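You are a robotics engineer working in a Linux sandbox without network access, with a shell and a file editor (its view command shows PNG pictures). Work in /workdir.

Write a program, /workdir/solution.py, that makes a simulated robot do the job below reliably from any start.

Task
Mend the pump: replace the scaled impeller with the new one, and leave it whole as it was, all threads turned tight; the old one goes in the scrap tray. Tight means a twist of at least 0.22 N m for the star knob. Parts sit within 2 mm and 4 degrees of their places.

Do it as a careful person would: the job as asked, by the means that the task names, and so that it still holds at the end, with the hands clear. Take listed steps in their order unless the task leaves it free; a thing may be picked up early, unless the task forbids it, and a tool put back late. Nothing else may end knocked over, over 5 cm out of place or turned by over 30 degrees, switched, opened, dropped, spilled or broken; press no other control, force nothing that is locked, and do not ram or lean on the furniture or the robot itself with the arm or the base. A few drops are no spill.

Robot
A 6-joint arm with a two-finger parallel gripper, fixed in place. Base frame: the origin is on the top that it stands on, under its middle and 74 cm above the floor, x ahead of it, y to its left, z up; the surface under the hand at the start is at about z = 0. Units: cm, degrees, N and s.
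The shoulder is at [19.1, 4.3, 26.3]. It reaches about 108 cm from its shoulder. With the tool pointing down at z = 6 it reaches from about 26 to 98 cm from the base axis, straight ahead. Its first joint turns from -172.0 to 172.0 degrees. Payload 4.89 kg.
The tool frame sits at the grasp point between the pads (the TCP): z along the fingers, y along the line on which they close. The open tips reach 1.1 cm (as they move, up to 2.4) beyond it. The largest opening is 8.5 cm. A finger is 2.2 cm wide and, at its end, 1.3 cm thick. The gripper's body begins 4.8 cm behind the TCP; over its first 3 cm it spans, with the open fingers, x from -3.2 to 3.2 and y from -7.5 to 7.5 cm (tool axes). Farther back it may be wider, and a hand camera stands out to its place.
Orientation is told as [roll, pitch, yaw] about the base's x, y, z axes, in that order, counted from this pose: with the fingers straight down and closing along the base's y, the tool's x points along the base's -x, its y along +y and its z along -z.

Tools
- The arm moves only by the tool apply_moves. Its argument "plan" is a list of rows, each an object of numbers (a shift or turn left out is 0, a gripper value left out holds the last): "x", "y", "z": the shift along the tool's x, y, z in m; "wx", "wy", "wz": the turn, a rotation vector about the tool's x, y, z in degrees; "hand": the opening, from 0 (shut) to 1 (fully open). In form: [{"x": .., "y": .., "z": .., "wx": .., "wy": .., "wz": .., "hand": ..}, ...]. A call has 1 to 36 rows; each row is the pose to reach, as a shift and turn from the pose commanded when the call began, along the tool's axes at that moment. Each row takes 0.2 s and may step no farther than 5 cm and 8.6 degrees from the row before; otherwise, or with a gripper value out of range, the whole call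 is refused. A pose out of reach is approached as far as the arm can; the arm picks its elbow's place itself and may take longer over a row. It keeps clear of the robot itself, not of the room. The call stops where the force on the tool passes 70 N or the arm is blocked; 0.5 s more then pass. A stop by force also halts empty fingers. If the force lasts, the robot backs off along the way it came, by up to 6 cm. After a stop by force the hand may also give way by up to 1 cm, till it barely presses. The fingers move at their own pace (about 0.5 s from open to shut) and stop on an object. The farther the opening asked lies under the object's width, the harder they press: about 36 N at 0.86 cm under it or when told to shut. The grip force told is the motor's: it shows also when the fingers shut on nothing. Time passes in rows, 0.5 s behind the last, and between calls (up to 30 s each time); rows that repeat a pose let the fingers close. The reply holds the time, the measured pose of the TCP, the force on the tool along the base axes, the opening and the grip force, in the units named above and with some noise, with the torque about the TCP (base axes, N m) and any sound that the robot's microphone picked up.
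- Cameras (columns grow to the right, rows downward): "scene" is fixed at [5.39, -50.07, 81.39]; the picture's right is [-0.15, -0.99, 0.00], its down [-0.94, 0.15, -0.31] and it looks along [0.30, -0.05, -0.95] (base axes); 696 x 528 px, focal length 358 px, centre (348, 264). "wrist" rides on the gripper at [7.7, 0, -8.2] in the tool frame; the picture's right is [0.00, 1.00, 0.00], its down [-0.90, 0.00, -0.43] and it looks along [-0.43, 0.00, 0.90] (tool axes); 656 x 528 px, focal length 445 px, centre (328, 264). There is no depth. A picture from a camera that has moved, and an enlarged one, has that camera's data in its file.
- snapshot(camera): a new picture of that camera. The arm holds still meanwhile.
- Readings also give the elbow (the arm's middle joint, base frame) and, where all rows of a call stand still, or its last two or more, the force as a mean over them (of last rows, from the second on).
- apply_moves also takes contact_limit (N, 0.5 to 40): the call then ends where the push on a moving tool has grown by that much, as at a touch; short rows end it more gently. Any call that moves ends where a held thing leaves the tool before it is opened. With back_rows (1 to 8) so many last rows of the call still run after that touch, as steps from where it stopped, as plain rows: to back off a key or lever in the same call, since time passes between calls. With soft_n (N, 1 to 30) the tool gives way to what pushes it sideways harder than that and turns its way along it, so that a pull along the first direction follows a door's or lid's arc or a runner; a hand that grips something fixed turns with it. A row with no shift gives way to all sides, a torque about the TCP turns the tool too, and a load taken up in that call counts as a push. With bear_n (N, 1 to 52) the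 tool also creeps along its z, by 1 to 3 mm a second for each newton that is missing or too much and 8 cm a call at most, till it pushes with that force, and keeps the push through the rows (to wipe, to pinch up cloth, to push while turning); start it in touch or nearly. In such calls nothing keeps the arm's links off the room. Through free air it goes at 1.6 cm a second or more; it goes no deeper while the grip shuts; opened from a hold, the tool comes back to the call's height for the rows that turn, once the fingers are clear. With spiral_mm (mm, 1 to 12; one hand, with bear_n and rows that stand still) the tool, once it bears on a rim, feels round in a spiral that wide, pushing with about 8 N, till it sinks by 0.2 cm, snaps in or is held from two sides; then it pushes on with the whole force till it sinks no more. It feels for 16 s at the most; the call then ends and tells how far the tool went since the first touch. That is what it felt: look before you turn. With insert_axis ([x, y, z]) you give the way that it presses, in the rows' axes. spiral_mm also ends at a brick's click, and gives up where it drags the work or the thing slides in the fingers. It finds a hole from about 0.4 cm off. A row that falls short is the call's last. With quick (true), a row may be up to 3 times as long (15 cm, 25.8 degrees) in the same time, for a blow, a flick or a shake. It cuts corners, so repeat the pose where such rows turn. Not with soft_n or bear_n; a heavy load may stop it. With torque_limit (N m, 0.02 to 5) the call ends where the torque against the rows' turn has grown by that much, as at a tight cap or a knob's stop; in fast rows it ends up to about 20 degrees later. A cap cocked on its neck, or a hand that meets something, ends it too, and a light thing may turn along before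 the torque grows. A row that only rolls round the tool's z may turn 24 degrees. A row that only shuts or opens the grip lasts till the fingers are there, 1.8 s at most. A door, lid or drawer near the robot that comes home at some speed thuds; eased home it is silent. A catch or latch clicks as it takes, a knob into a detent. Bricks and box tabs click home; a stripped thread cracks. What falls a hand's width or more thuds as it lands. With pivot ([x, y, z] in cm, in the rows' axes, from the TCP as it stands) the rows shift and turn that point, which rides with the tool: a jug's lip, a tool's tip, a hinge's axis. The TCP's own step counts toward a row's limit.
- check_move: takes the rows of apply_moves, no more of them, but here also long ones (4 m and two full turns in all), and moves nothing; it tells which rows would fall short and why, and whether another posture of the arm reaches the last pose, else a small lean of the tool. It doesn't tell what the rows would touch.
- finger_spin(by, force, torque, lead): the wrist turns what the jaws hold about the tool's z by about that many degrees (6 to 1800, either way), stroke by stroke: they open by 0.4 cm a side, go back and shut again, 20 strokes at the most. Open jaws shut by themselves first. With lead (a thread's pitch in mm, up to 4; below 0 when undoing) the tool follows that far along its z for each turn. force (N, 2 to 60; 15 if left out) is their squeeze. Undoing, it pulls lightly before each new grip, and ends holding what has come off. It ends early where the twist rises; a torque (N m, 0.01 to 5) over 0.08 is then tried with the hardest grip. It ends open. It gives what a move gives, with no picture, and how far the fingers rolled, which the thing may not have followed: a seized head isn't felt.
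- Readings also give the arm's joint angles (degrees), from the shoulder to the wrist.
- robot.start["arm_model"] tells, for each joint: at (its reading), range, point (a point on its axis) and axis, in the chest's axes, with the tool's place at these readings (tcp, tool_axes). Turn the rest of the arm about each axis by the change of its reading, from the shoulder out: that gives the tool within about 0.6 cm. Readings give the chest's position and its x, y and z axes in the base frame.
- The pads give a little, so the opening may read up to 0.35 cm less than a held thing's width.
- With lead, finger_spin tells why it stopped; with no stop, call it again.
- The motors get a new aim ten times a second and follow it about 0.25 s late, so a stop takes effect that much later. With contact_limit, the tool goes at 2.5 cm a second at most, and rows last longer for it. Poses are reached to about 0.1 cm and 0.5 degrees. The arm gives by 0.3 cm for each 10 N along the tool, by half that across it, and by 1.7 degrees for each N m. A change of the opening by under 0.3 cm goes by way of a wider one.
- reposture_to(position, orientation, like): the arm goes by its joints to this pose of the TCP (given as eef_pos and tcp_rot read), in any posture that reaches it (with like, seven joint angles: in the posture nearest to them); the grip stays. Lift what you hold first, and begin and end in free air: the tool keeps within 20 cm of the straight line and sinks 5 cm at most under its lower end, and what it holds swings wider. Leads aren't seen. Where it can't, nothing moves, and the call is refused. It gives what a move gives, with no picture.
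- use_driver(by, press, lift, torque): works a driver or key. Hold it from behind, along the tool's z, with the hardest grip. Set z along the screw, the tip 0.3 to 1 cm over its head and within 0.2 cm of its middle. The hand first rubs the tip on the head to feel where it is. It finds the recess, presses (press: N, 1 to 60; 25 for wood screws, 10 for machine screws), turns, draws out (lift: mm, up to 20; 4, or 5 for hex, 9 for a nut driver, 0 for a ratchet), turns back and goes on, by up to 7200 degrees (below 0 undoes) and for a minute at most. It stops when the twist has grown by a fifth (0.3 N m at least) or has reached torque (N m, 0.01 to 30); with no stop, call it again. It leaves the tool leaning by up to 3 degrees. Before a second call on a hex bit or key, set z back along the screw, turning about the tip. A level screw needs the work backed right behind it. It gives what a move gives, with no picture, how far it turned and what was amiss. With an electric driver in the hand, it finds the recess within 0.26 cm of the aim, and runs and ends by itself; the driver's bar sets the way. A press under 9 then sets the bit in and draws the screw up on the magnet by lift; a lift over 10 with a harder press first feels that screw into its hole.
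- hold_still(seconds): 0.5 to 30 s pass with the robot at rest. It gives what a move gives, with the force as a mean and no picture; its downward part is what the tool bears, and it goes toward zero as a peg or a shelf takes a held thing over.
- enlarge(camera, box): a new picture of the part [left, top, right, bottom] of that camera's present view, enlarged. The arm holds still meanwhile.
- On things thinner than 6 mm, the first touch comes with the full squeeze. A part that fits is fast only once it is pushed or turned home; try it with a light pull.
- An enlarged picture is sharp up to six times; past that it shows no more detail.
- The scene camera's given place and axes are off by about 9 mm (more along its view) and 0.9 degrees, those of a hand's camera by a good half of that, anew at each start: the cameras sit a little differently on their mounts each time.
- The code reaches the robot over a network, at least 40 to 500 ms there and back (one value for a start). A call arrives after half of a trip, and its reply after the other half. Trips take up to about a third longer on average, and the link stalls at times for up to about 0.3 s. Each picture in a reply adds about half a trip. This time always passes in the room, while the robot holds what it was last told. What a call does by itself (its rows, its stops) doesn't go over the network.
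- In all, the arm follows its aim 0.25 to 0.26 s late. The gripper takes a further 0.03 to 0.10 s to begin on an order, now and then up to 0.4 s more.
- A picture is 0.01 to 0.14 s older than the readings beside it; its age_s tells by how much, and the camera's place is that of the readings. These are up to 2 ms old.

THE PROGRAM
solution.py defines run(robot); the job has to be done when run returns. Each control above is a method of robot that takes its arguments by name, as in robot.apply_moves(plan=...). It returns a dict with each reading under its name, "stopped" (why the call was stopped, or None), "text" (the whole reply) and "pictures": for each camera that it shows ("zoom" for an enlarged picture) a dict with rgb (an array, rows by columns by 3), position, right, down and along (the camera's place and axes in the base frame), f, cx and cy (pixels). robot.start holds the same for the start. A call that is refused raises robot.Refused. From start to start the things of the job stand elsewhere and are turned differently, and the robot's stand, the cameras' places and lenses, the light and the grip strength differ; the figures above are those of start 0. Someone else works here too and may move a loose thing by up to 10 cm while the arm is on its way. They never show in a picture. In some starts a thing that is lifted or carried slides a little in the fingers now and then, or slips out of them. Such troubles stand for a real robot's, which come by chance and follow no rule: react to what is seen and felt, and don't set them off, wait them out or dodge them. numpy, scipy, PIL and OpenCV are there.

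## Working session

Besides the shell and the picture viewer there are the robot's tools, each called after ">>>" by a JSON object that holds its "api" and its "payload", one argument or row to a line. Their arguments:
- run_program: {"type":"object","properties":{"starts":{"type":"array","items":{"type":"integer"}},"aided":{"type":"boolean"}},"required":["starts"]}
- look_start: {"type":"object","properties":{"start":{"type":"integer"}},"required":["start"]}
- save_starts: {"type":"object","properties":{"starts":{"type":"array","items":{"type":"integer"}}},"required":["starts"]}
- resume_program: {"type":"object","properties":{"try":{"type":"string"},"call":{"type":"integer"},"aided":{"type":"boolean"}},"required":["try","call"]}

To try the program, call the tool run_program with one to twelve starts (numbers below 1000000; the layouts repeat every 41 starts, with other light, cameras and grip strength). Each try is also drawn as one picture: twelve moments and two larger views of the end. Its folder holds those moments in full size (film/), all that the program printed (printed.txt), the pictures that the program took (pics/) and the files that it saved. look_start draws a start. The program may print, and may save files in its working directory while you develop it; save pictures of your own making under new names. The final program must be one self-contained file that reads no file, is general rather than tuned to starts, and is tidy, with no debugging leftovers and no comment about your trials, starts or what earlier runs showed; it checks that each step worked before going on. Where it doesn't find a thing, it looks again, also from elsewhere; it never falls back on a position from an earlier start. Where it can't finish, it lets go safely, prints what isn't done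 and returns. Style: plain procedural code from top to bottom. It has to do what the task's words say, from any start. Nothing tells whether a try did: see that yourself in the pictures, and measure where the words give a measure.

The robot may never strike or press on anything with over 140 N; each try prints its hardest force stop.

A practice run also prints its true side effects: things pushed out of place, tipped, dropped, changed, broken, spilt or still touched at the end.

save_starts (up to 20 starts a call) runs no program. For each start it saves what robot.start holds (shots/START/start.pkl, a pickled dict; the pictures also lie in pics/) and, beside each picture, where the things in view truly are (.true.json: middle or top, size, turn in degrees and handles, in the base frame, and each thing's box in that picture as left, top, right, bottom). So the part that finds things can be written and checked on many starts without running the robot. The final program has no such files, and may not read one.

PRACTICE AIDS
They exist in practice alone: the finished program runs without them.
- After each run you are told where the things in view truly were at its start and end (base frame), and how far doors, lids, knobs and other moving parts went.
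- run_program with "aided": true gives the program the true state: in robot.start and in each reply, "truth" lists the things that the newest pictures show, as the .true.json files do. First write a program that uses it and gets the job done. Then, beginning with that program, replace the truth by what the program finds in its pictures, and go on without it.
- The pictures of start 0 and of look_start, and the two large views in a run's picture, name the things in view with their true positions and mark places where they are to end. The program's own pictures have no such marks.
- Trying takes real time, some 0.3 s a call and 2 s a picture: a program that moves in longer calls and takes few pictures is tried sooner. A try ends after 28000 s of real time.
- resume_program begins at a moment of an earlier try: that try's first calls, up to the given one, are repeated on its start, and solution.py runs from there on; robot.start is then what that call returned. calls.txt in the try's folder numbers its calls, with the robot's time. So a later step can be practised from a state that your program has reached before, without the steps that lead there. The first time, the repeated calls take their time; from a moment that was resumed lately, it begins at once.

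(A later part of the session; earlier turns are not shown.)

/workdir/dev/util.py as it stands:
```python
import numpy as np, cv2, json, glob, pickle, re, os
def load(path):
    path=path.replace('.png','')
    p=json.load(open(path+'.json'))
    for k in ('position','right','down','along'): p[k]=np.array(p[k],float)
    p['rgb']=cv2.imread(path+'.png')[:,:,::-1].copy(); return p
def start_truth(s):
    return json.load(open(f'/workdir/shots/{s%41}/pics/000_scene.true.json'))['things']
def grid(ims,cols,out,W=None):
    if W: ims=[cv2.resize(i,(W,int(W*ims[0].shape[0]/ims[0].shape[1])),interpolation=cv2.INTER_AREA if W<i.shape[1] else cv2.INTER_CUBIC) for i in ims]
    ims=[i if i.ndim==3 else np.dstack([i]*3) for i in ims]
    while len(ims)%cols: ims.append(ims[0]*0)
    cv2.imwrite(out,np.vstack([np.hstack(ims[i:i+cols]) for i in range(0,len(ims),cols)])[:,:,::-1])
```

```bash
cd /workdir && cat src/c_motion.py src/d_finding.py
```

```text
# ---------------------------------------------------------------- moving the arm

def take_reading(job, reply):
    job.reading = reply
    job.hand = (np.array(reply["eef_pos"], float),
                Rotation.from_euler("xyz", reply["tcp_rot"], degrees=True).as_matrix())
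    return reply


def heading(job, point):
    """The first joint's angle when the wrist is over this point."""
    x, y = point[:2] - job.base
    return np.degrees(np.arctan2(y, x) - np.arcsin(min(1.0, WRIST_OFFSET / np.hypot(x, y))))


def wrist_angle(job, pose):
    return wrap(heading(job, place(pose, HAND_LENGTH * UP)) - yaw_of(pose[1]))


def within_reach(job, pose):
    """The pose, moved towards or away from the base as far as the arm needs to get there."""
    x, y, z = place(pose, HAND_LENGTH * UP) - at_height(job.base, HAND_LENGTH)
    nearest = 24 + 17 * ramp(np.degrees(np.arctan2(y, x)), 45, 58) * ramp(z, 5, 28)
    farthest = np.hypot(WRIST_OFFSET, 9 * pose[1][2, 2] + np.sqrt(max(0, ARM_LENGTH ** 2 - (z - 2) ** 2)))
    radius = np.hypot(x, y)
    return pose[0] + np.array([x, y, 0]) * (np.clip(radius, nearest, farthest) / radius - 1), pose[1]


def hand_points(width, opening):
    """Points on the fingers, the gripper's body and the camera, in the hand's frame."""
    tip, inner = -tip_reach(width), opening / 2
    sides = np.array([[-1], [1]])
    return np.vstack([box_corners((-1.1, 0, 1.1), (sides * [inner, inner + 1.3]).ravel(), tip + np.arange(4)),
                      box_corners((-2.2, 2.2), (sides * [inner, inner + 3.8]).ravel(), (tip + 4.2,)),
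                      box_corners((-4, 0, 4), (-inner - 4.2, -3, 0, 3, inner + 4.2), (4.4,)),
                      box_corners((-10.8, -8.5, -6, 7.2), (-3, 0, 3), (6.6,)),
                      rim(14, 5.5, count=8), rim(20, 7, count=8)])


def arm_points(job, pose):
    """Points under the joints of the wrist and under the forearm, for a pose of the hand."""
    wrist = place(pose, HAND_LENGTH * UP)
    side = yawed(heading(job, wrist))[:, 1]
    knuckle = wrist - 10 * unit(np.cross(side, pose[1][:, 2]))
    arm_end = knuckle - WRIST_OFFSET * side
    span = at_height(job.base, job.reading["chest position"][2]) - arm_end
    to_elbow = (span + unit(np.cross(side, span)) * np.sqrt(max(0, ARM_LENGTH ** 2 - span @ span))) / 2
    return np.array([wrist, knuckle] + [arm_end + share * to_elbow for share in (0, 0.2, 0.4, 0.6)]) - 6 * UP


def send(job, poses, opening=None, **options):
    """Move the hand through poses in one call and keep track of the commanded pose. True if it was stopped."""
    rows = []
    for pose in poses:
        shift, rotation = compose(inverse(job.aim), pose)
        values = np.r_[TOOL_AXES @ shift / 100, TOOL_AXES @ turn_of(rotation)]
        rows.append(dict(zip(("x", "y", "z", "wx", "wy", "wz"), values.tolist())))
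        if opening is not None:
            rows[-1]["hand"] = float(np.clip(opening / WIDEST, 0, 1))
    reply = take_reading(job, job.robot.apply_moves(plan=rows, **options))
    goal, stopped = poses[-1], reply["stopped"] or ""
    miss, twist = job.hand[0] - goal[0], turn_of(job.hand[1] @ goal[1].T)
    astray = np.linalg.norm(miss) > 0.5 or np.linalg.norm(twist) > 2
    job.aim = job.hand if stopped or astray else (goal[0] + miss / 3, turn(twist / 3) @ goal[1])
    if job.held and ("left the tool" in stopped or reply["grip_width"] < job.width - 0.8):
        thing, job.held = job.held, None
        thing.pose, thing.lost = compose(job.hand, job.grasp), True
        set_fingers(job, job.width + 1)
        raise RuntimeError(f"the {thing.shape['name']} has slipped out of the fingers")
    if "out of reach" in reply["text"] and astray:
        raise RuntimeError("a place is out of the arm's reach")
    return bool(stopped)


def follow(job, poses, **options):
    """Move along a path of any length. True if it was stopped."""
    return any(send(job, poses[first:first + 30], **options) for first in range(0, len(poses), 30))


def line(start, goal, step=4.0):
    """Even steps from one pose to another."""
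    shift, twist = goal[0] - start[0], turn_of(goal[1] @ start[1].T)
    count = int(max(np.linalg.norm(shift) / step, np.linalg.norm(twist) / 7.5)) + 1
    return [(start[0] + shift * k / count, turn(twist * k / count) @ start[1]) for k in range(1, count + 1)]


def sweep(job, start, goal):
    """Eased steps round the front of the base, with the wrist staying between its stops."""
    ends = []
    for position, rotation in (start, goal):
        x, y = position[:2] - job.base
        ends.append(np.r_[np.hypot(x, y), np.arctan2(y, x), position[2], wrist_angle(job, (position, rotation)),
                          turn_of(rotation @ yawed(-yaw_of(rotation)))])

    def pose_at(share):
        radius, bearing, z, wrist, *lean = ends[0] + share * (ends[1] - ends[0])
        position = np.r_[job.base + radius * np.array([np.cos(bearing), np.sin(bearing)]), z]
        position, leaning = within_reach(job, (position, turn(lean)))
        return position, leaning @ yawed(heading(job, position + HAND_LENGTH * leaning[:, 2]) - wrist)

    rough = [pose_at(share) for share in np.linspace(0, 1, 61)]
    fastest = max(max(np.linalg.norm(b[0] - a[0]) / 4.0, angle_between(a[1], b[1]) / 7.5) for a, b in zip(rough, rough[1:]))
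    shares = np.linspace(0, 1, int(60 * 1.5 * fastest) + 2)[1:]
    return [pose_at(share) for share in shares ** 2 * (3 - 2 * shares)]


def glide(job, goal, **options):
    """Move straight through free air."""
    if follow(job, line(job.aim, goal), **options):
        raise RuntimeError("the arm was stopped on its way")


def touch(job, goal, limit=4.0):
    """Move straight and slowly. True if something was touched on the way."""
    return follow(job, line(job.aim, goal, 0.5), contact_limit=limit)


def settle(job, goal):
    """Bring the measured position of the hand onto the goal, against the play in the joints."""
    for tolerance in (0, 0.04, 0.05, 0.06, 0.08):
        if apart(job.hand[0], goal[0]) < tolerance:
            return
        if tolerance:
            job.aim = (job.hand[0], goal[1])
        glide(job, goal)


def standing_things(job):
    return [thing for thing in job.things if thing is not job.held and not thing.lost]


def safe_height(job, goal):
    """The height of the TCP at which the hand and what it holds pass over the pump on the way to a goal."""
    top = max([STUD_TOP] + [place(thing.pose, thing.shape["solids"])[..., 2].max() for thing in standing_things(job)])
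    points = hand_points(0, WIDEST)
    if job.held:
        points = np.vstack([points, place(job.grasp, job.held.shape["solids"]).reshape(-1, 3)])
    return (top if job.things else PUMP_TOP) + 2.2 - min((points @ rotation[2]).min() for rotation in (job.aim[1], LEVEL, goal[1]))


def travel(job, goal, opening=None):
    """Rise to a safe height, go across, and end over the goal or at it."""
    height = max(safe_height(job, goal), goal[0][2])
    start = within_reach(job, (at_height(job.aim[0], max(height, job.aim[0][2])), job.aim[1]))
    rise = line(job.aim, start, 2.5) if np.linalg.norm(start[0] - job.aim[0]) > 0.3 else []
    if follow(job, rise + sweep(job, start, (at_height(goal[0], height), goal[1])), opening=opening):
        raise RuntimeError("the arm was stopped on its way")


def set_fingers(job, opening):
    send(job, [job.aim], opening)
    return job.reading["grip_width"]


def hand_for(job, angles):
    """The hand's pose for these joint angles."""
    model = job.robot.start["arm_model"]
    position, rotation = np.array(model["tcp"]), np.array(model["tool_axes"]).T
    for point, axis, change in reversed(list(zip(model["point"], model["axis"], angles - np.array(model["at"])))):
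        swing = turn(change * np.array(axis))
        position, rotation = point + swing @ (position - point), swing @ rotation
    chest = (np.array(job.reading["chest position"]), np.array(job.reading["chest axes"]).T)
    return compose(chest, (position, rotation @ TOOL_AXES))


def take_working_posture(job):
    """If the arm leans backwards over its base, swing it clear of the camera's pole and bring it over the top."""
    for _ in range(3):
        if abs(wrap(job.reading["joint angles"][0] - heading(job, job.hand[0]))) < 30:
            return
        swing = yawed(-35 * np.sign(job.hand[0][1]))
        travel(job, (at_height(job.base, 50) + swing @ at_height(job.hand[0][:2] - job.base, 0), swing @ job.hand[1]))
        for first in job.reading["joint angles"][0] * np.array([0.7, 0.5, 0.3, 0.9]):
            like = np.array([first, -5, 0, 80, 75, 90, first])
            position, rotation = hand_for(job, like)
            orientation = Rotation.from_matrix(rotation).as_euler("xyz", degrees=True)
            try:
                take_reading(job, job.robot.reposture_to(position=position.tolist(), orientation=orientation.tolist(),
                                                         like=like.tolist()))
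            except job.robot.Refused:
                continue
            job.aim = job.hand
            return
    raise RuntimeError("the arm could not be brought into its working posture")


# ---------------------------------------------------------------- finding things

def look(job, past_load=True):
    """A view from the hand's camera. What the hand holds is left out of it, unless that is to be looked at."""
    view = view_of(job.robot.snapshot(camera="wrist")["pictures"]["wrist"], job.mount, job.reading["grip_width"])
    if job.held and past_load:
        for slid in (0, -1.5):
            for solid in place(compose(view["hand"], raised(job.grasp, slid)), job.held.shape["solids"]):
                hide(view, solid)
    return view


def overhead(job, point, height, wrist=None):
    """The hand pointing down over a point, with the wrist at this angle or as it is."""
    wrist = np.clip(wrist_angle(job, job.aim), -WRIST_RANGE, WRIST_RANGE) if wrist is None else wrist
    return at_height(point, height), yawed(heading(job, point) - wrist)


def judge_pump(view, guess):
    """How well the pump fits near a guess, and the cover's pose there."""
    pose = search_pump(view, guess[0], 4, 0.3)[0][1]
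    return np.mean(pump_marks(view, pose)[0]), pose


def pump_in_scene(job):
    view = view_of(job.robot.snapshot(camera="scene")["pictures"]["scene"])
    rows, columns = view["clear"].shape
    results = []
    for _, guess in search_pump(view, at_height(job.base + [25, 0], 0), 95, 0.7, count=3):
        pixels = project(view, guess[0] + box_corners((-14, 14), (-14, 14), (2,)))
        box = np.clip(np.r_[pixels.min(0), pixels.max(0)], 0, [columns, rows] * 2).astype(int)
        if min(box[2:] - box[:2]) > 30:
            zoom = job.robot.enlarge(camera="scene", box=box.tolist())["pictures"]["zoom"]
            results.append(judge_pump(view_of(zoom), guess))
    return best_of(results)


def find_pump(job):
    """A rough pose of the cover on the pump, from the scene camera or else from the hand's."""
    quality, pose = pump_in_scene(job)
    for bearing in np.radians([0, -35, -70, -105, 35, 70]):
        if quality > PUMP_MATCH:
            break
        travel(job, overhead(job, job.base + 45 * np.array([np.cos(bearing), np.sin(bearing)]), 50, 0))
        view = look(job)
        quality, pose = best_of([judge_pump(view, guess) for _, guess in search_pump(view, job.hand[0], 55, 0.6, 3)]
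                                + [pump_in_scene(job)])
    if quality <= PUMP_MATCH:
        raise RuntimeError("the pump was not found")
    return pose


def measure_pump(job, views, guess):
    """Solve for the pump's pose and for how the hand's camera sits on its mount, from views all round."""
    marks = np.array([[0, 0, PUMP_TOP]] + [[x, 0, KNOB_SEAT + KNOB["height"]] for x in (-STUD_X, STUD_X)])
    sightings = []
    for view in views:
        position, rotation = search_pump(view, guess[0], 5, 0.3)[0][1]
        yaw = yaw_of(guess[1]) + wrap(yaw_of(rotation) - yaw_of(guess[1]), 180)
        sightings += [(view["picture"], mark, project(view, top)) for mark, quality, top
                      in zip(marks, *pump_marks(view, (position, yawed(yaw)))) if quality > 0.45]

    def pump(values):
        return at_height(values[6:8], 0), yawed(values[8])

    def misses(values):
        return np.concatenate([project(camera_of(picture, values[:6]), place(pump(values), mark)) - pixel
                               for picture, mark, pixel in sightings] + [values[:6]])

    solution = least_squares(misses, np.r_[job.mount, guess[0][:2], yaw_of(guess[1])], loss="soft_l1", f_scale=0.5)
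    if len(sightings) < 2 * len(views) or np.median(abs(solution.fun)) > 0.8:
        raise RuntimeError("the pump could not be measured")
    job.mount, job.pump = solution.x[:6], pump(solution.x)


def survey(job):
    """Look at the pump and the table round it from above."""
    guess = find_pump(job)
    views = []
    for wrist, height, side in ((-135, 40, 5), (-45, 40, -5), (45, 40, 5), (135, 40, -5), (90, 25, 0), (-90, 25, 0)):
        position, rotation = overhead(job, guess[0], height, wrist)
        travel(job, (position + side * rotation[:, 1], rotation), WIDEST)
        views.append(look(job))
    measure_pump(job, views, guess)
    views = [view_of(view["picture"], job.mount, WIDEST) for view in views[:4]]
    job.grid = level_grid(job.pump[0], 60, 1.0)
    wood, seen = np.sum([plan_of(view, view["wood"], job.grid, 0)[:2] for view in views], axis=0)
    nearest_seen = tuple(distance_transform_edt(seen < 0.5, return_distances=False, return_indices=True))
    job.table = cv2.medianBlur((wood > 0.45 * seen)[nearest_seen].astype(np.uint8), 3) > 0
    job.table |= apart(job.grid, job.pump[0]) < 13
    job.things = job.knobs + [job.cover, job.old, job.new, job.tray]
    for thing in job.things:
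        thing.pose = job.pump if thing.lost else seat_of(job, thing)
    for thing in (job.tray, job.new):
        quality, pose = best_of(result for view in views for result in sightings(job, view, thing, 45, upright=True))
        if quality > PART_MATCH:
            thing.pose, thing.lost = pose, False
        else:
            find(job, thing)
        job.table |= apart(job.grid, thing.pose[0]) < thing.shape["radius"] + 3


def seat_of(job, thing):
    return compose(job.pump, (thing.seat, LEVEL))


def on_grid(job, layer, points):
    return sample(layer.astype(np.float32), np.atleast_2d(points)[:, :2] - job.grid[0, 0, :2])


def sightings(job, view, thing, radius, upright=False):
    """The (quality, pose) of all that may be this thing, on the table near its last place or on top of the pump."""
    shape, last = thing.shape, middle(thing.shape, thing.pose)
    found = search_shape(view, shape, at_height(last, 0.1), radius, (0,) if upright else shape["rests"], 0.2)
    found = [(quality, pose) for quality, pose in found if apart(middle(shape, pose), job.pump[0]) > 5.5]
    if not upright and thing is not job.tray and apart(last, job.pump[0]) < radius + PUMP_RADIUS:
        tilts = shape["rests"] + (() if shape["repeat"] else (30, 95))
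        found += search_shape(view, shape, at_height(job.pump[0], PUMP_DECK), 7.5, tilts, 1.0)
        found += [refitted(view, shape, raised(seat_of(job, thing), height), 0.3, 0.4) for height in (0, 0.6)]
    off_table = distance_transform_edt(~job.table)
    twins = [middle(shape, other.pose) for other in standing_things(job) if other is not thing and other.shape is shape]
    return [(quality, pose) for quality, pose in found
            if quality > PART_MATCH and on_grid(job, off_table, middle(shape, pose))[0] < shape["radius"] + 1
            and all(np.linalg.norm(middle(shape, pose) - twin) > 2.5 for twin in twins)]


def refitted(view, shape, pose, slack, lift):
    """The (quality, pose) of a shape close to a known pose; the quality is 0 if something else is there."""
    askew = 2 < tilt_of(pose[1]) < 178
    quality, found = fit_resting(view, shape, pose, slack, lift, 4 if askew else 0.1)
    near = abs(found[0][2] - pose[0][2]) < 0.9 and has_its_colour(view, shape, found)
    return quality * near, found


def spot(job, view, thing, radius):
    """Note the pose of a thing if this view shows it near its last place. If not, it counts as lost."""
    quality, pose = (0, None) if thing.lost else refitted(view, thing.shape, thing.pose, 1.0, 0.2)
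    if quality < SURE_MATCH:
        quality, pose = best_of([(quality, pose)] + sightings(job, view, thing, radius))
    thing.lost = quality <= PART_MATCH
    if not thing.lost:
        thing.pose = pose
    return not thing.lost


def handy(job, points):
    """Whether the hand can work freely at these places of the table."""
    bearing = np.degrees(np.arctan2(points[..., 1] - job.base[1], points[..., 0] - job.base[0]))
    radius = apart(points, job.base)
    return (radius > 34 + 9 * ramp(bearing, 40, 55)) & (radius < 85) & (bearing > -92) & (bearing < 110)


def look_closely(job, thing):
    """Look at the place where a thing is thought to be, with the camera clear of the pump. True if it is there."""
    point = middle(thing.shape, thing.pose)
    height = point[2] + 8 + 2 * thing.shape["radius"]
    views = [overhead(job, point, height, wrist) for wrist in range(-150, 151, 30)]
    travel(job, max(views, key=lambda pose: min(apart(place(pose, CAMERA_AT), job.pump[0]), apart(point, job.pump[0]) + 2)
                    - angle_between(pose[1], job.aim[1]) / 100), None if job.held else WIDEST)
    return spot(job, look(job), thing, 5)


def find(job, thing):
    """If a thing is lost, look for it from higher and higher, and then from all round the pump."""
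    last, decoys = thing.pose, []
    ring = [job.pump[0] + yawed(angle) @ [22, 0, 0] for angle in range(0, 360, 60)]
    for point, height, wrist in ([(last[0], 32, None), (last[0], 40, -90), (last[0], 40, 90)]
                                 + [(point, 40, wrist) for point in ring if handy(job, point) for wrist in (-90, 90)]):
        if not thing.lost:
            return
        travel(job, overhead(job, point, height, wrist), None if job.held else WIDEST)
        thing.pose = (point, LEVEL)
        for _, pose in sorted(sightings(job, look(job), thing, height), key=lambda result: -result[0]):
            if thing.lost and all(np.linalg.norm(pose[0] - decoy) > 3 for decoy in decoys):
                thing.pose = pose
                decoys.append(pose[0])
                look_closely(job, thing)
    if thing.lost:
        thing.pose = last
        raise RuntimeError(f"the {thing.shape['name']} was not found")


# ---------------------------------------------------------------- room to work in

def distance_to_things(job, points):
    return np.minimum.reduce([distance_to(PUMP_BULK, job.pump, points)]
                             + [distance_to(thing.shape["bulk"], thing.pose, points) for thing in standing_things(job)])


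def strain(job, poses, width, opening):
    """For each pose of the hand, how awkward it is: crowded, leaning, or hard to reach.

    Whatever lies beyond the bare table is taken for a slope."""
    heights, hull, costs = np.minimum(27, 1.5 * distance_transform_edt(~job.table)), hand_points(width, opening), []
    for pose in poses:
        points = np.vstack([place(pose, hull), arm_points(job, pose)])
        gaps = np.minimum(distance_to_things(job, points), points[:, 2])
        wrist = wrist_angle(job, pose)
        costs.append(3 * np.maximum(0, 0.15 - gaps).sum() + np.maximum(0, 2 - gaps).sum() / 100
                     + np.maximum(0, on_grid(job, heights, points) - points[:, 2]).sum() / 10
                     + 5 * apart(within_reach(job, pose)[0], pose[0]) + 1000 * (abs(wrist) > WRIST_RANGE)
                     + (tilt_of(pose[1]) / 50) ** 2 + abs(wrist - wrist_angle(job, job.aim)) / 1000)
    return np.array(costs)


def parking_place(job, thing):
    """A bare place on the table, near the pump, with room for the thing and the hand. The cover has first choice."""
    room = np.minimum(distance_transform_edt(np.pad(job.table, 1))[1:-1, 1:-1], apart(job.grid, job.pump[0]) - PUMP_RADIUS - 1.5)
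    for other in standing_things(job):
        if other is not thing:
            room = np.minimum(room, apart(job.grid, middle(other.shape, other.pose)) - other.shape["radius"])
    if thing.shape is KNOB and job.cover.pose[0][2] > 5 and not job.renewed:
        room = np.minimum(room, apart(job.grid, parking_place(job, job.cover)) - COVER["radius"])
    needed = max(4.5, thing.shape["radius"])
    score = np.minimum(room, needed + 3.5) - apart(job.grid, job.pump[0]) / 20 - 100 * ~handy(job, job.grid)
    best = np.unravel_index(score.argmax(), score.shape)
    if room[best] < thing.shape["radius"]:
        raise RuntimeError(f"there is no room to put the {thing.shape['name']} down")
    return job.grid[best]


def is_bare(job, view, point, radius):
    """Whether the view shows nothing but table round this point. What else it shows there is noted."""
    wood, seen, _ = plan_of(view, view["wood"], job.grid, 0)
    taken = cv2.medianBlur((seen - wood > 0.5).astype(np.uint8), 3) > 0
    job.table &= ~(taken & (apart(job.grid, point) < radius))
    return not taken[apart(job.grid, point) < radius].any()
```

```bash
cd /workdir && cat src/e_handling.py src/f_job.py
```

```text
# ---------------------------------------------------------------- picking up and putting down

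def grasps(thing):
    """The ways to hold a thing as it lies: a standing knob by its flats, the cover along its ears."""
    shape, (position, rotation) = thing.shape, thing.pose
    spins = range(shape["repeat"] // 2, 360, shape["repeat"] or 15)
    if 30 < tilt_of(rotation) < 150 and shape is not COVER:
        rotation = yawed(np.degrees(np.arctan2(rotation[1, 2], rotation[0, 2]))) @ turn([0, tilt_of(rotation), 0])
        spins = range(0, 360, 30)
    ways = [((shape["hold"] * UP, LEVEL), shape["width"], 0)]
    ways += [(backed((height * UP, turn([0, slant, 0])), 1.4), width, slant)
             for height, width, slants in shape["grips"] for slant in slants]
    found = [SimpleNamespace(hand=compose((position, rotation @ yawed(spin)), hand), width=width, slant=slant)
             for spin in spins for hand, width, slant in ways]
    return [grasp for grasp in found if tilt_of(grasp.hand[1]) < MOST_LEAN]


def choose_grasp(job, thing):
    """The grasp with the least strain and slant, and not one that has just failed."""
    options, costs = grasps(thing), []
    if not options:
        raise RuntimeError(f"the {thing.shape['name']} cannot be held as it lies")
    for width in sorted({grasp.width for grasp in options}):
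        group = [grasp for grasp in options if grasp.width == width]
        strains = [strain(job, [backed(grasp.hand, back) for grasp in group], width, width + 2.2) for back in (0, APPROACH)]
        for grasp, cost in zip(group, strains[0] + strains[1] / 4):
            failures = sum(np.linalg.norm(pose[0] - grasp.hand[0]) < 2 and angle_between(pose[1], grasp.hand[1]) < 25
                           for pose in job.failed_grasps)
            costs.append((cost + abs(grasp.slant) / 35 + 0.7 * (grasp.slant != 0) + failures, grasp))
    return min(costs, key=lambda pair: pair[0])[1]


def same_grasp(thing, grasp):
    """The grasp that is nearest to an earlier one, for the pose that the thing is now known to have."""
    return min(grasps(thing), key=lambda other: (other.width != grasp.width, angle_between(other.hand[1], grasp.hand[1])
                                                 + abs(other.slant - grasp.slant)), default=grasp)


def refit(job, thing, slack=0.7, lift=0.1):
    """Measure a thing again, close to where it is thought to be. If it is not there, it counts as lost."""
    quality, pose = refitted(look(job), thing.shape, thing.pose, slack, lift)
    thing.lost = quality < PART_MATCH
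    if not thing.lost:
        thing.pose = pose
    return not thing.lost


def reach_round(job, thing):
    """Bring the open fingers round a thing, looking at it on the way. Gives the grasp, or None if that failed."""
    grasp = choose_grasp(job, thing)
    travel(job, backed(grasp.hand, APPROACH), grasp.width + 2.2)
    for distance in (APPROACH, 4, 0):
        blocked = touch(job, backed(grasp.hand, distance), 5)
        if blocked or not (spot(job, look(job), thing, 14) if distance == APPROACH else refit(job, thing)):
            job.failed_grasps.append(grasp.hand)
            glide(job, backed(job.aim, APPROACH - distance + 1))
            return None
        planned, grasp = grasp, same_grasp(thing, grasp)
        if np.linalg.norm(grasp.hand[0] - planned.hand[0]) > (2 if distance else 0.8):
            glide(job, backed(job.aim, APPROACH - distance))
            return None
    touch(job, grasp.hand, 8)
    return grasp


def check_grip(job):
    """Measure how the held thing sits in the hand; it may have slid or tipped between the pads. True if it was seen."""
    shape, view = job.held.shape, look(job, past_load=False)
    view.update(origin=place(inverse(view["hand"]), view["origin"]), axes=view["axes"] @ view["hand"][1])
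    spin = 10 if shape["repeat"] and tilt_of(job.grasp[1]) < 10 else 0.1
    freedom = (0.5, 0.15, 0.5, 1, 6, spin)
    quality, grasp = best_of(fit(view, shape, (job.grasp[0], job.grasp[1] @ yawed(angle)), freedom)
                             for angle in ((0, 30) if shape is KNOB else (0,)))
    if quality < 0.62:
        quality, grasp = best_of([(quality, grasp)] + [
            fit(view, shape, nudged(job.grasp, shape, np.array([x, 0, z, 0, tip, 0])), freedom, (14, 9, 6, 4, 2, 2))
            for x in (-0.6, 0, 0.6) for z in (0, -0.7, -1.4, -2.1) for tip in (-12, 0, 12)])
    if quality < PART_MATCH:
        return False
    if tilt_of(grasp[1].T @ job.grasp[1]) < 1.5:
        untipped = job.grasp[1] @ yawed(yaw_of(job.grasp[1].T @ grasp[1]))
        grasp = fit(view, shape, (grasp[0], untipped), (0.5, 0.15, 0.5, 0.02, 0.02, spin), (5, 3, 2))[1]
    job.grasp = grasp
    return True


def take_hold(job, thing, width):
    """Shut the fingers on the thing that they are round."""
    job.width = set_fingers(job, 0)
    if abs(job.width - width) > 0.45:
        thing.lost = True
        job.failed_grasps.append(job.hand)
        set_fingers(job, max(width, job.width) + 1.6)
        glide(job, backed(job.aim, 4.5))
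        raise RuntimeError(f"the fingers did not get hold of the {thing.shape['name']}")
    job.held, job.grasp = thing, compose(inverse(job.hand), thing.pose)


def draw_up(job):
    """Lift the held thing a little. If it sticks or stays behind, it is set back."""
    thing, start, grasp = job.held, job.aim, job.grasp
    stuck = touch(job, raised(start, 2.5), 15)
    seen = check_grip(job)
    if stuck or np.linalg.norm(job.grasp[0] - grasp[0]) > 0.8 or not seen and tilt_of(grasp[1]) < 10:
        touch(job, start)
        let_go(job)
        thing.lost = True
        job.failed_grasps.append(start)
        raise RuntimeError(f"the {thing.shape['name']} does not come up with the fingers")
    outward = at_height(middle(thing.shape, thing.pose) - job.pump[0], 0)
    shortfall = PUMP_RADIUS + min(thing.shape["radius"], 5) - np.linalg.norm(outward)
    if shortfall > 0 and lowest(thing.shape, thing.pose) < 3:
        touch(job, (job.aim[0] + 2 * UP + shortfall * unit(outward), job.aim[1]))


def take(job, thing):
    """Take a loose thing in the best way that it allows, wherever it is by now."""
    for _ in range(6):
        find(job, thing)
        grasp = reach_round(job, thing)
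        if grasp:
            take_hold(job, thing, grasp.width)
            draw_up(job)
            return
    raise RuntimeError(f"the {thing.shape['name']} could not be picked up")


def holding_at(job, pose):
    """The pose of the hand that brings the held thing to this pose."""
    return compose(pose, inverse(job.grasp))


def let_go(job):
    """Open the fingers a little and draw them back, clear of the thing."""
    thing, job.held = job.held, None
    if thing:
        position, rotation = compose(job.hand, job.grasp)
        thing.pose = (position, yawed(yaw_of(rotation)) if tilt_of(rotation) < 5 else rotation)
    set_fingers(job, job.reading["grip_width"] + 1.6)
    glide(job, backed(job.aim, 4.5))


def carry_over(job, point):
    """Carry the held thing over a point, as near to upright as the hand can lean. Gives the pose that it is to take."""
    shape, slant = job.held.shape, tilt_of(job.grasp[1])
    axis = unit(np.cross(job.grasp[1][:, 2], UP))
    leans = min(slant, MOST_LEAN) * np.array([1, 0.8, 0.5, 0] if slant > 10 else [1])
    poses = [resting(shape, yawed(yaw) @ turn(lean * axis) @ job.grasp[1], point) for lean in leans for yaw in range(0, 360, 15)]
    costs = strain(job, [holding_at(job, pose) for pose in poses], job.width, job.width + 1.6)
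    pose = poses[np.argmin(costs + [tilt_of(rotation) / 8 for _, rotation in poses])]
    travel(job, holding_at(job, pose))
    return pose


def set_down(job, goal):
    """Lower the held thing to its goal and let go of it. False if it came to rest on something else."""
    thing, floor = job.held, lowest(job.held.shape, goal)
    glide(job, holding_at(job, raised(goal, 9.0)))
    if not touch(job, holding_at(job, raised(goal, -1.0))):
        return False
    if lowest(thing.shape, compose(job.hand, job.grasp)) - floor > 0.5:
        check_grip(job)
    if lowest(thing.shape, compose(job.hand, job.grasp)) - floor > 0.8:
        return False
    let_go(job)
    spot(job, look(job), thing, 8)
    return True


def park(job):
    """Put the held thing on a bare place of the table."""
    thing = job.held
    for _ in range(6):
        point = parking_place(job, thing)
        goal = carry_over(job, point)
        if is_bare(job, look(job), point, max(3.0, thing.shape["radius"] - 1)):
            if set_down(job, goal):
                return
            job.table &= apart(job.grid, point) > 3
    raise RuntimeError(f"the {thing.shape['name']} could not be put down")


def pick_up(job, thing):
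    """Take a loose thing straight by its top. If it lies on its side or in a tight place, stand it up first."""
    for _ in range(6):
        take(job, thing)
        if tilt_of(job.grasp[1]) < 6:
            return
        park(job)
    raise RuntimeError(f"the {thing.shape['name']} could not be stood up")


# ---------------------------------------------------------------- work on the pump

def height_on_seat(job, part):
    """How far above its seat a part is; infinite if it is not straight over it."""
    position, rotation = compose(inverse(seat_of(job, part)), part.pose)
    turned = part.shape is COVER and abs(wrap(yaw_of(rotation), 180)) > 4
    return np.inf if part.lost or turned or np.hypot(*position[:2]) > 0.4 or tilt_of(rotation) > 4 else position[2]


def in_tray(job, part):
    x, y, _ = place(inverse(job.tray.pose), middle(part.shape, part.pose))
    return not part.lost and abs(x) < TRAY_INSIDE[0] - 1 and abs(y) < TRAY_INSIDE[1] - 1 and lowest(part.shape, part.pose) < 1.2


def put_aside(job, part):
    """Stand a loose part on the table, clear of the pump."""
    for _ in range(6):
        if not job.held:
            find(job, part)
            upright = tilt_of(part.pose[1]) < 5 and part.pose[0][2] < 0.8
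            if upright and apart(part.pose[0], job.pump[0]) > PUMP_RADIUS + 2 and not in_tray(job, part):
                return
            take(job, part)
        park(job)
    raise RuntimeError(f"the {part.shape['name']} could not be put aside")


def spin(job, by, **options):
    """Turn a knob by strokes of the fingers. Gives why that ended early, or an empty text."""
    reply = take_reading(job, job.robot.finger_spin(by=by, force=30, lead=PITCH if by > 0 else -PITCH, **options))
    job.aim = job.hand
    return reply["stopped"] or ""


def measure_knob(job, knob):
    if not refit(job, knob, 0.1, 0.4) or height_on_seat(job, knob) > 1.3:
        knob.lost = True
        glide(job, backed(job.aim, 4.5))
        raise RuntimeError("a star knob is not on its stud")


def centre_on_knob(job, knob):
    """Measure how high a knob is on its stud, and set the open fingers straight round it again."""
    measure_knob(job, knob)
    glide(job, (knob.pose[0] + KNOB["hold"] * UP, yawed(yaw_of(job.hand[1]))))


def across_studs(job, position):
    """The hand at a position, turned so that its fingers close across the line of the studs."""
    poses = [(position, job.pump[1] @ yawed(angle)) for angle in (0, 180)]
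    return poses[strain(job, poses, KNOB["width"], KNOB["width"] + 1.6).argmin()]


def reach_knob(job, knob):
    over = SimpleNamespace(hand=across_studs(job, knob.pose[0] + KNOB["hold"] * UP), width=KNOB["width"], slant=0)
    travel(job, over.hand, KNOB["width"] + 1.6)
    measure_knob(job, knob)
    if touch(job, same_grasp(knob, over).hand, 5):
        raise RuntimeError("a star knob could not be reached")
    centre_on_knob(job, knob)


def unscrew(job, knob):
    find(job, knob)
    if height_on_seat(job, knob) < 1.3:
        reach_knob(job, knob)
        for calls_left in range(8, -1, -1):
            if "come off" in spin(job, -1800):
                break
            centre_on_knob(job, knob)
            if not calls_left:
                raise RuntimeError("a star knob does not come off")
        knob.pose = (job.hand[0] - KNOB["hold"] * UP, job.hand[1] @ yawed(30))
        take_hold(job, knob, KNOB["width"])
        draw_up(job)
    put_aside(job, knob)


def scrap(job, old):
    for _ in range(6):
        if not job.held:
            find(job, old)
            if in_tray(job, old):
                return
            take(job, old)
        last = job.tray.pose[0]
        goal = carry_over(job, at_height(last, TRAY_FLOOR))
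        if spot(job, look(job), job.tray, 14) and apart(last, job.tray.pose[0]) < 1.5:
            set_down(job, goal)
        find(job, job.tray)
    raise RuntimeError("the scaled impeller could not be put in the tray")


def height_over(job, goal):
    return compose(job.hand, job.grasp)[0][2] - goal[0][2]


def insert(job, height, entry, play):
    """Set the held part down over its seat till its foot is within play of this height. It meets its guide at entry."""
    part = job.held
    position = at_height(seat_of(job, part)[0], height)
    hand = across_studs(job, position + part.shape["hold"] * UP)
    yaw = yaw_of(hand[1] @ job.grasp[1])
    if part.shape is COVER:
        goals = [(position, job.pump[1] @ yawed(angle)) for angle in (0, 180)]
        goal = goals[strain(job, [holding_at(job, goal) for goal in goals], job.width, job.width + 1.6).argmin()]
    else:
        goal = (position, yawed(yaw))
    above = raised(goal, entry - height + 0.3)
    travel(job, holding_at(job, goal))
    if touch(job, holding_at(job, above)) and not (check_grip(job) and height_over(job, above) < 0.1):
        raise RuntimeError(f"something is in the way of the {part.shape['name']}")
    settle(job, holding_at(job, above))
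    for push in (4, 12):
        touch(job, raised(job.aim, -height_over(job, goal) - 0.8), push)
        if height_over(job, goal) < play or check_grip(job) and height_over(job, goal) < play:
            return
    send(job, [job.aim] * 3, bear_n=10, spiral_mm=4)
    job.aim = job.hand
    if height_over(job, goal) > play:
        raise RuntimeError(f"the {part.shape['name']} does not go into its place")


def fit_part(job, part):
    """Put the new impeller on its shaft, or the cover on its studs."""
    find(job, part)
    if height_on_seat(job, part) > 0.3:
        pick_up(job, part)
        insert(job, part.seat[2], part.entry, 0.2)
        let_go(job)
        spot(job, look(job), part, 8)
    if height_on_seat(job, part) > 0.3:
        raise RuntimeError(f"the {part.shape['name']} does not sit in its place")


def screw_on(job, knob):
    """Turn a knob down until, twice in a row, it sits on the cover and takes the full torque."""
    find(job, knob)
    if height_on_seat(job, knob) < 1.3:
        reach_knob(job, knob)
    else:
        pick_up(job, knob)
        insert(job, THREAD_START, knob.entry, 0.2)
        knob.pose, job.held = (compose(job.hand, job.grasp)[0], LEVEL), None
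    was_tight = False
    for _ in range(8):
        tight = "torque" in spin(job, 1800, torque=TIGHT)
        centre_on_knob(job, knob)
        if tight and height_on_seat(job, knob) > 0.2:
            break
        if tight and was_tight:
            let_go(job)
            return
        was_tight = tight
    let_go(job)
    unscrew(job, knob)
    raise RuntimeError("a star knob does not go down on its thread")


def carry_out(job, step, thing):
    """Do a step. After a mishap, put down what is held and take the step up again from how things are."""
    for tries_left in range(5, -1, -1):
        try:
            if job.held:
                touch(job, raised(job.aim, 2.5), 20)
                park(job)
            return step(job, thing)
        except RuntimeError:
            if not tries_left:
                raise


def new_job(robot):
    job = SimpleNamespace(robot=robot, mount=np.zeros(6), held=None, things=[], failed_grasps=[], renewed=False)
    take_reading(job, robot.start)
    job.aim = job.hand
    job.base = np.array(robot.start["chest position"][:2]) + robot.start["arm_model"]["point"][0][:2]
    job.knobs = [SimpleNamespace(shape=KNOB, seat=np.array([x, 0, KNOB_SEAT]), entry=STUD_TOP, lost=False)
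                 for x in (-STUD_X, STUD_X)]
    job.cover = SimpleNamespace(shape=COVER, seat=COVER_SEAT * UP, entry=STUD_TOP - 0.7, lost=False)
    job.old = SimpleNamespace(shape=SCALED, seat=IMPELLER_SEAT * UP, lost=False)
    job.new = SimpleNamespace(shape=IMPELLER, seat=IMPELLER_SEAT * UP, entry=STUD_TOP - 1.5, lost=True)
    job.tray = SimpleNamespace(shape=TRAY, lost=True)
    return job


def prepare(job):
    take_working_posture(job)
    survey(job)


def run(robot):
    job = new_job(robot)
    prepare(job)
    for knob in job.knobs:
        carry_out(job, unscrew, knob)
    carry_out(job, put_aside, job.cover)
    carry_out(job, scrap, job.old)
    carry_out(job, fit_part, job.new)
    job.renewed = True
    carry_out(job, fit_part, job.cover)
    for knob in job.knobs:
        carry_out(job, screw_on, knob)
    travel(job, overhead(job, job.pump[0], 35), WIDEST)
    look(job)
```

```bash
cd /workdir && cat dev/trace.py dev/x4.py dev/lib.py; for s in 0 50 54 70; do echo == $s; grep -n "INJECT\|!" runs/016_start$s/log.txt | cut -c1-200; done
```

```text
# ---- development tracing (not part of the final program)
import time as _time, traceback as _tb, functools as _ft
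_F = {}
def _log(*a):
    print(*a, file=_F['f'], flush=True)
def _fmt(v):
    if isinstance(v, SimpleNamespace):
        return 'job' if hasattr(v, 'robot') else v.shape['name'] if hasattr(v, 'shape') else 'G%s w%.1f s%d' % (_fmt(v.hand), v.width, v.slant)
        return 'view' if 'smooth' in v else v.get('name', 'dict')
    if isinstance(v, tuple) and len(v) == 2 and isinstance(v[0], np.ndarray) and isinstance(v[1], np.ndarray) and v[1].shape == (3, 3):
        return '(%.2f %.2f %.2f y%.1f t%.1f@%.0f)' % (*v[0], yaw_of(v[1]), tilt_of(v[1]), np.degrees(np.arctan2(v[1][1, 2], v[1][0, 2])))
    if isinstance(v, np.ndarray):
        return str(np.round(v, 2).tolist()) if v.size < 12 else 'arr'
    if isinstance(v, (list, tuple)):
        return '[' + ' '.join(map(_fmt, v)) + ']' if len(v) < 7 else 'list%d' % len(v)
    if isinstance(v, (float, np.floating)):
        return '%.2f' % v
    return str(v)
def _traced(name, f):
    def g(*a, **k):
        _F['d'] += 1
        if a and hasattr(a[0], 'robot'): _F['job'] = a[0]
        pre = '  ' * _F['d']
        was_lost = name == 'find' and a[1].lost
        if name in _LOUD or was_lost: _log(pre + '>' + name, *[_fmt(x) for x in a if _fmt(x) != 'job'])
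        try:
            r = f(*a, **k)
        except Exception as e:
            _log(pre + '!' + name, repr(e)); raise
        finally:
            _F['d'] -= 1
        extra = ''
        job = a[0] if a and isinstance(a[0], SimpleNamespace) else None
        if name == 'check_grip': extra = 'q%.2f grasp=' % _F['b'] + _fmt(job.grasp) + ' part=' + _fmt(compose(job.hand, job.grasp))
        if name == 'find' and not was_lost: return r
        if name == 'sightings': r_ = sorted(r, key=lambda x: -x[0]); _log(pre + '<sightings', len(r), _fmt(r_[:3])); return r
        if name == 'refitted': _F['q'] = r[0]; return r
        if name == 'best_of': _F['b'] = r[0]; return r
        if name in ('refit', 'spot', 'find'): extra = 'q%.2f pose=' % _F.get('q', 0) + _fmt([x for x in a if hasattr(x, 'shape') and isinstance(x, SimpleNamespace)][0].pose)
        if name == 'pump_marks': r_ = r; _log(pre + '<marks', _fmt(r[0])); return r
        if name == 'measure_pump': extra = _fmt(job.mount) + _fmt(job.pump)
        if name == 'settle': extra = 'hand=' + _fmt(job.hand)
        _log(pre + '<' + name, *([] if name in _LOUD else [_fmt(x) for x in a if _fmt(x) not in ('job', 'view')]), '->', _fmt(r), extra)
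        return r
    return g
_LOUD = 'survey unscrew scrap fit_part screw_on pick_up put_aside take park insert inspect'.split()
for _n in _LOUD + 'measure_pump find refit refitted best_of spot check_grip sightings settle set_down is_bare parking_place choose_grasp carry_over take_hold draw_up'.split():
    if _n in globals(): globals()[_n] = _traced(_n, globals()[_n])
class _Proxy:
    def __init__(s, robot):
        s._r = robot; s.start = robot.start; s.Refused = robot.Refused; s.n = 0; s.count = None; s.truth = {}
    def __getattr__(s, name):
        def call(**k):
            s.n += 1
            j = _F.get('job')
            if name == 'apply_moves' and j is not None and 'DROP' in globals():
                if j.held is None: s.count = None
                elif not all('hand' in row for row in k['plan']):
                    if s.count is None: s.count = DROP(j)
                    n = len(k['plan'])
                    if s.count < n and 'bear_n' not in k:
                        i = int(s.count); plan = [dict(r) for r in k['plan'][:i + 3]]
                        while len(plan) < i + 5: plan.append(dict(plan[-1]))
                        plan[i]['hand'] = (j.width + 1.0) / 8.5; plan[i + 4]['hand'] = 0.0
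                        plan += [dict(plan[-1]), dict(plan[-1])]
                        k = dict(plan=plan[:36]); _log('INJECT', j.held.shape['name'], 'row', i, 'of', n); s.count = 1e9
                    s.count -= n
            r = getattr(s._r, name)(**k)
            pre = '  ' * (_F['d'] + 1) + '#%d %s' % (s.n, name[:5])
            if 'eef_pos' in r:
                known = ('clock', 'eef_pos', 'tcp_rot', 'force', 'torque', 'grip_width', 'gripper_force', 'joint angles', 'elbow', 'chest', 'joints allow', 'mean force')
                _log(pre, len(k.get('plan', [])), {a: b for a, b in k.items() if a != 'plan'} or '', 't%.0f' % r['clock'], r['eef_pos'], r['tcp_rot'], 'F', r['force'], 'Tz', r['torque'][2], 'w', r['grip_width'], 'j7', r['joint angles'][6],
                     ' | '.join(l[:110] for l in r['text'].split('\n') if not l.startswith(known)))
            else:
                if k.get('camera') == 'wrist':
                    _F['w'] = _F.get('w', 0) + 1
                    if 'job' in _F:
                        import pickle, os, gzip
                        os.makedirs('st', exist_ok=True)
                        j = _F['job']
                        pickle.dump({a: b for a, b in vars(j).items() if a not in ('robot', 'grid', 'reading')} | {'reading': {a: b for a, b in j.reading.items() if a != 'pictures'}, 'truth': r.get('truth')}, gzip.open('st/%d.pkl' % _F['w'], 'wb'))
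                _log(pre, k.get('camera'), 'w%d' % _F.get('w', 0))
            seen = []
            for t in r.get('truth') or []:
                if 'centre' in t and t['name'] != 'leaflet':
                    line = '%s %s y%s t%s z%s' % (t['name'], t['centre'][:2], t['yaw'], t.get('tilt'), t['foot_top_z'][0])
                    if line not in s.truth: seen.append(line)
                    s.truth[line] = 1
            if seen: _log('      TRUE', ' ; '.join(seen))
            return r
        return call
_run = run
def run(robot):
    _F['f'] = open('log.txt', 'w'); _F['d'] = 0
    try:
        _run(_Proxy(robot))
    except Exception:
        _log(_tb.format_exc()); print(_tb.format_exc()[-300:])

_rng = None
def DROP(job):
    if not getattr(job, 'arm', False): return 1e9
    job.arm = False
    return _rng.uniform(5, 30)
def run(robot):
    global _rng
    _rng = np.random.default_rng(int(abs(sum(robot.start['eef_pos'])) * 1000))
    job = new_job(robot); prepare(job)
    job.renewed = True
    def cycle(job, thing):
        pick_up(job, thing)
        if job.todo:
            job.todo = False; job.arm = True
            import sys
            job.robot.count = None
        travel(job, overhead(job, (job.pump[0] + parking_place(job, thing) * 3) / 4, 20))
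        park(job)
    for i in range(4):
        job.todo = True
        _log('CYCLE', i)
        carry_out(job, cycle, job.new)
import sys; sys.path.insert(0,'/workdir/dev')
from util import *
for _f in sorted(glob.glob('/workdir/src/*.py')): exec(compile(open(_f).read(),_f,'exec'))
np.set_printoptions(precision=2,suppress=True,linewidth=200)
def draw(view,items,crop=None,scale=1):
    im=view['picture']['rgb'].copy(); im=(im*(0.6+0.4*view['clear'][...,None])).astype(np.uint8)
    im=cv2.resize(im,None,fx=scale,fy=scale,interpolation=cv2.INTER_CUBIC); us=[]
    for shape,pose in items:
        P,n=outline(view,shape,pose); u=(project(view,place(pose,P))+0.5)*scale-0.5; us.append(u)
        for q in u: cv2.circle(im,tuple(np.round(q).astype(int)),1 if scale>1 else 0,(0,255,0),-1)
    if crop:
        u=np.vstack(us); c=(u.min(0)+u.max(0))/2 if len(u) else np.array([300,300]); im=cv2.getRectSubPix(im,(crop,crop),(float(round(c[0])),float(round(c[1]))))
    return im
import gzip
def state(run,k):
    """job and view at wrist snapshot k of a traced run"""
    d=pickle.load(gzip.open(f'/workdir/runs/{run}/st/{k}.pkl')); job=SimpleNamespace(**d)
    if hasattr(job,'pump'): job.grid=level_grid(job.pump[0],60,1.0)
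    names={s['name']:s for s in (KNOB,COVER,IMPELLER,SCALED,TRAY)}
    for t in job.knobs+[job.cover,job.old,job.new,job.tray]: t.shape=names[t.shape['name']]
    fs=[f for f in sorted(glob.glob(f'/workdir/runs/{run}/pics/*wrist.png'),key=lambda f:int(os.path.basename(f).split('_')[0]))]
    pic=load(fs[k]); job.robot=SimpleNamespace(snapshot=lambda camera:{'pictures':{'wrist':pic}})
    return job,look(job)
== 0
56:INJECT new impeller row 8 of 11
146:INJECT new impeller row 0 of 3
150:    !set_down RuntimeError('the new impeller has slipped out of the fingers')
151:  !park RuntimeError('the new impeller has slipped out of the fingers')
241:INJECT new impeller row 1 of 21
245:    !set_down RuntimeError('the new impeller has slipped out of the fingers')
246:  !park RuntimeError('the new impeller has slipped out of the fingers')
334:INJECT new impeller row 1 of 3
338:    !set_down RuntimeError('the new impeller has slipped out of the fingers')
339:  !park RuntimeError('the new impeller has slipped out of the fingers')
== 50
69:INJECT new impeller row 5 of 21
73:    !set_down RuntimeError('the new impeller has slipped out of the fingers')
74:  !park RuntimeError('the new impeller has slipped out of the fingers')
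166:INJECT new impeller row 5 of 20
170:    !set_down RuntimeError('the new impeller has slipped out of the fingers')
171:  !park RuntimeError('the new impeller has slipped out of the fingers')
221:      !set_down RuntimeError("a place is out of the arm's reach")
222:    !park RuntimeError("a place is out of the arm's reach")
223:  !pick_up RuntimeError("a place is out of the arm's reach")
268:      !set_down RuntimeError("a place is out of the arm's reach")
269:    !park RuntimeError("a place is out of the arm's reach")
270:  !pick_up RuntimeError("a place is out of the arm's reach")
355:INJECT new impeller row 1 of 20
359:    !set_down RuntimeError('the new impeller has slipped out of the fingers')
360:  !park RuntimeError('the new impeller has slipped out of the fingers')
491:INJECT new impeller row 0 of 21
495:    !set_down RuntimeError('the new impeller has slipped out of the fingers')
496:  !park RuntimeError('the new impeller has slipped out of the fingers')
560:      !set_down RuntimeError("a place is out of the arm's reach")
561:    !park RuntimeError("a place is out of the arm's reach")
562:  !pick_up RuntimeError("a place is out of the arm's reach")
567:    !take RuntimeError("a place is out of the arm's reach")
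568:  !pick_up RuntimeError("a place is out of the arm's reach")
573:    !take RuntimeError("a place is out of the arm's reach")
574:  !pick_up RuntimeError("a place is out of the arm's reach")
== 54
66:INJECT new impeller row 0 of 3
70:    !set_down RuntimeError('the new impeller has slipped out of the fingers')
71:  !park RuntimeError('the new impeller has slipped out of the fingers')
152:INJECT new impeller row 5 of 9
204:      !set_down RuntimeError('the arm was stopped on its way')
205:    !park RuntimeError('the arm was stopped on its way')
206:  !pick_up RuntimeError('the arm was stopped on its way')
347:INJECT new impeller row 15 of 21
404:INJECT new impeller row 11 of 21
408:    !set_down RuntimeError('the new impeller has slipped out of the fingers')
409:  !park RuntimeError('the new impeller has slipped out of the fingers')
== 70
56:INJECT new impeller row 12 of 13
150:INJECT new impeller row 12 of 20
154:    !set_down RuntimeError('the new impeller has slipped out of the fingers')
155:  !park RuntimeError('the new impeller has slipped out of the fingers')
328:INJECT new impeller row 2 of 3
332:    !set_down RuntimeError('the new impeller has slipped out of the fingers')
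333:  !park RuntimeError('the new impeller has slipped out of the fingers')
503:INJECT new impeller row 10 of 20
507:    !set_down RuntimeError('the new impeller has slipped out of the fingers')
508:  !park RuntimeError('the new impeller has slipped out of the fingers')
```

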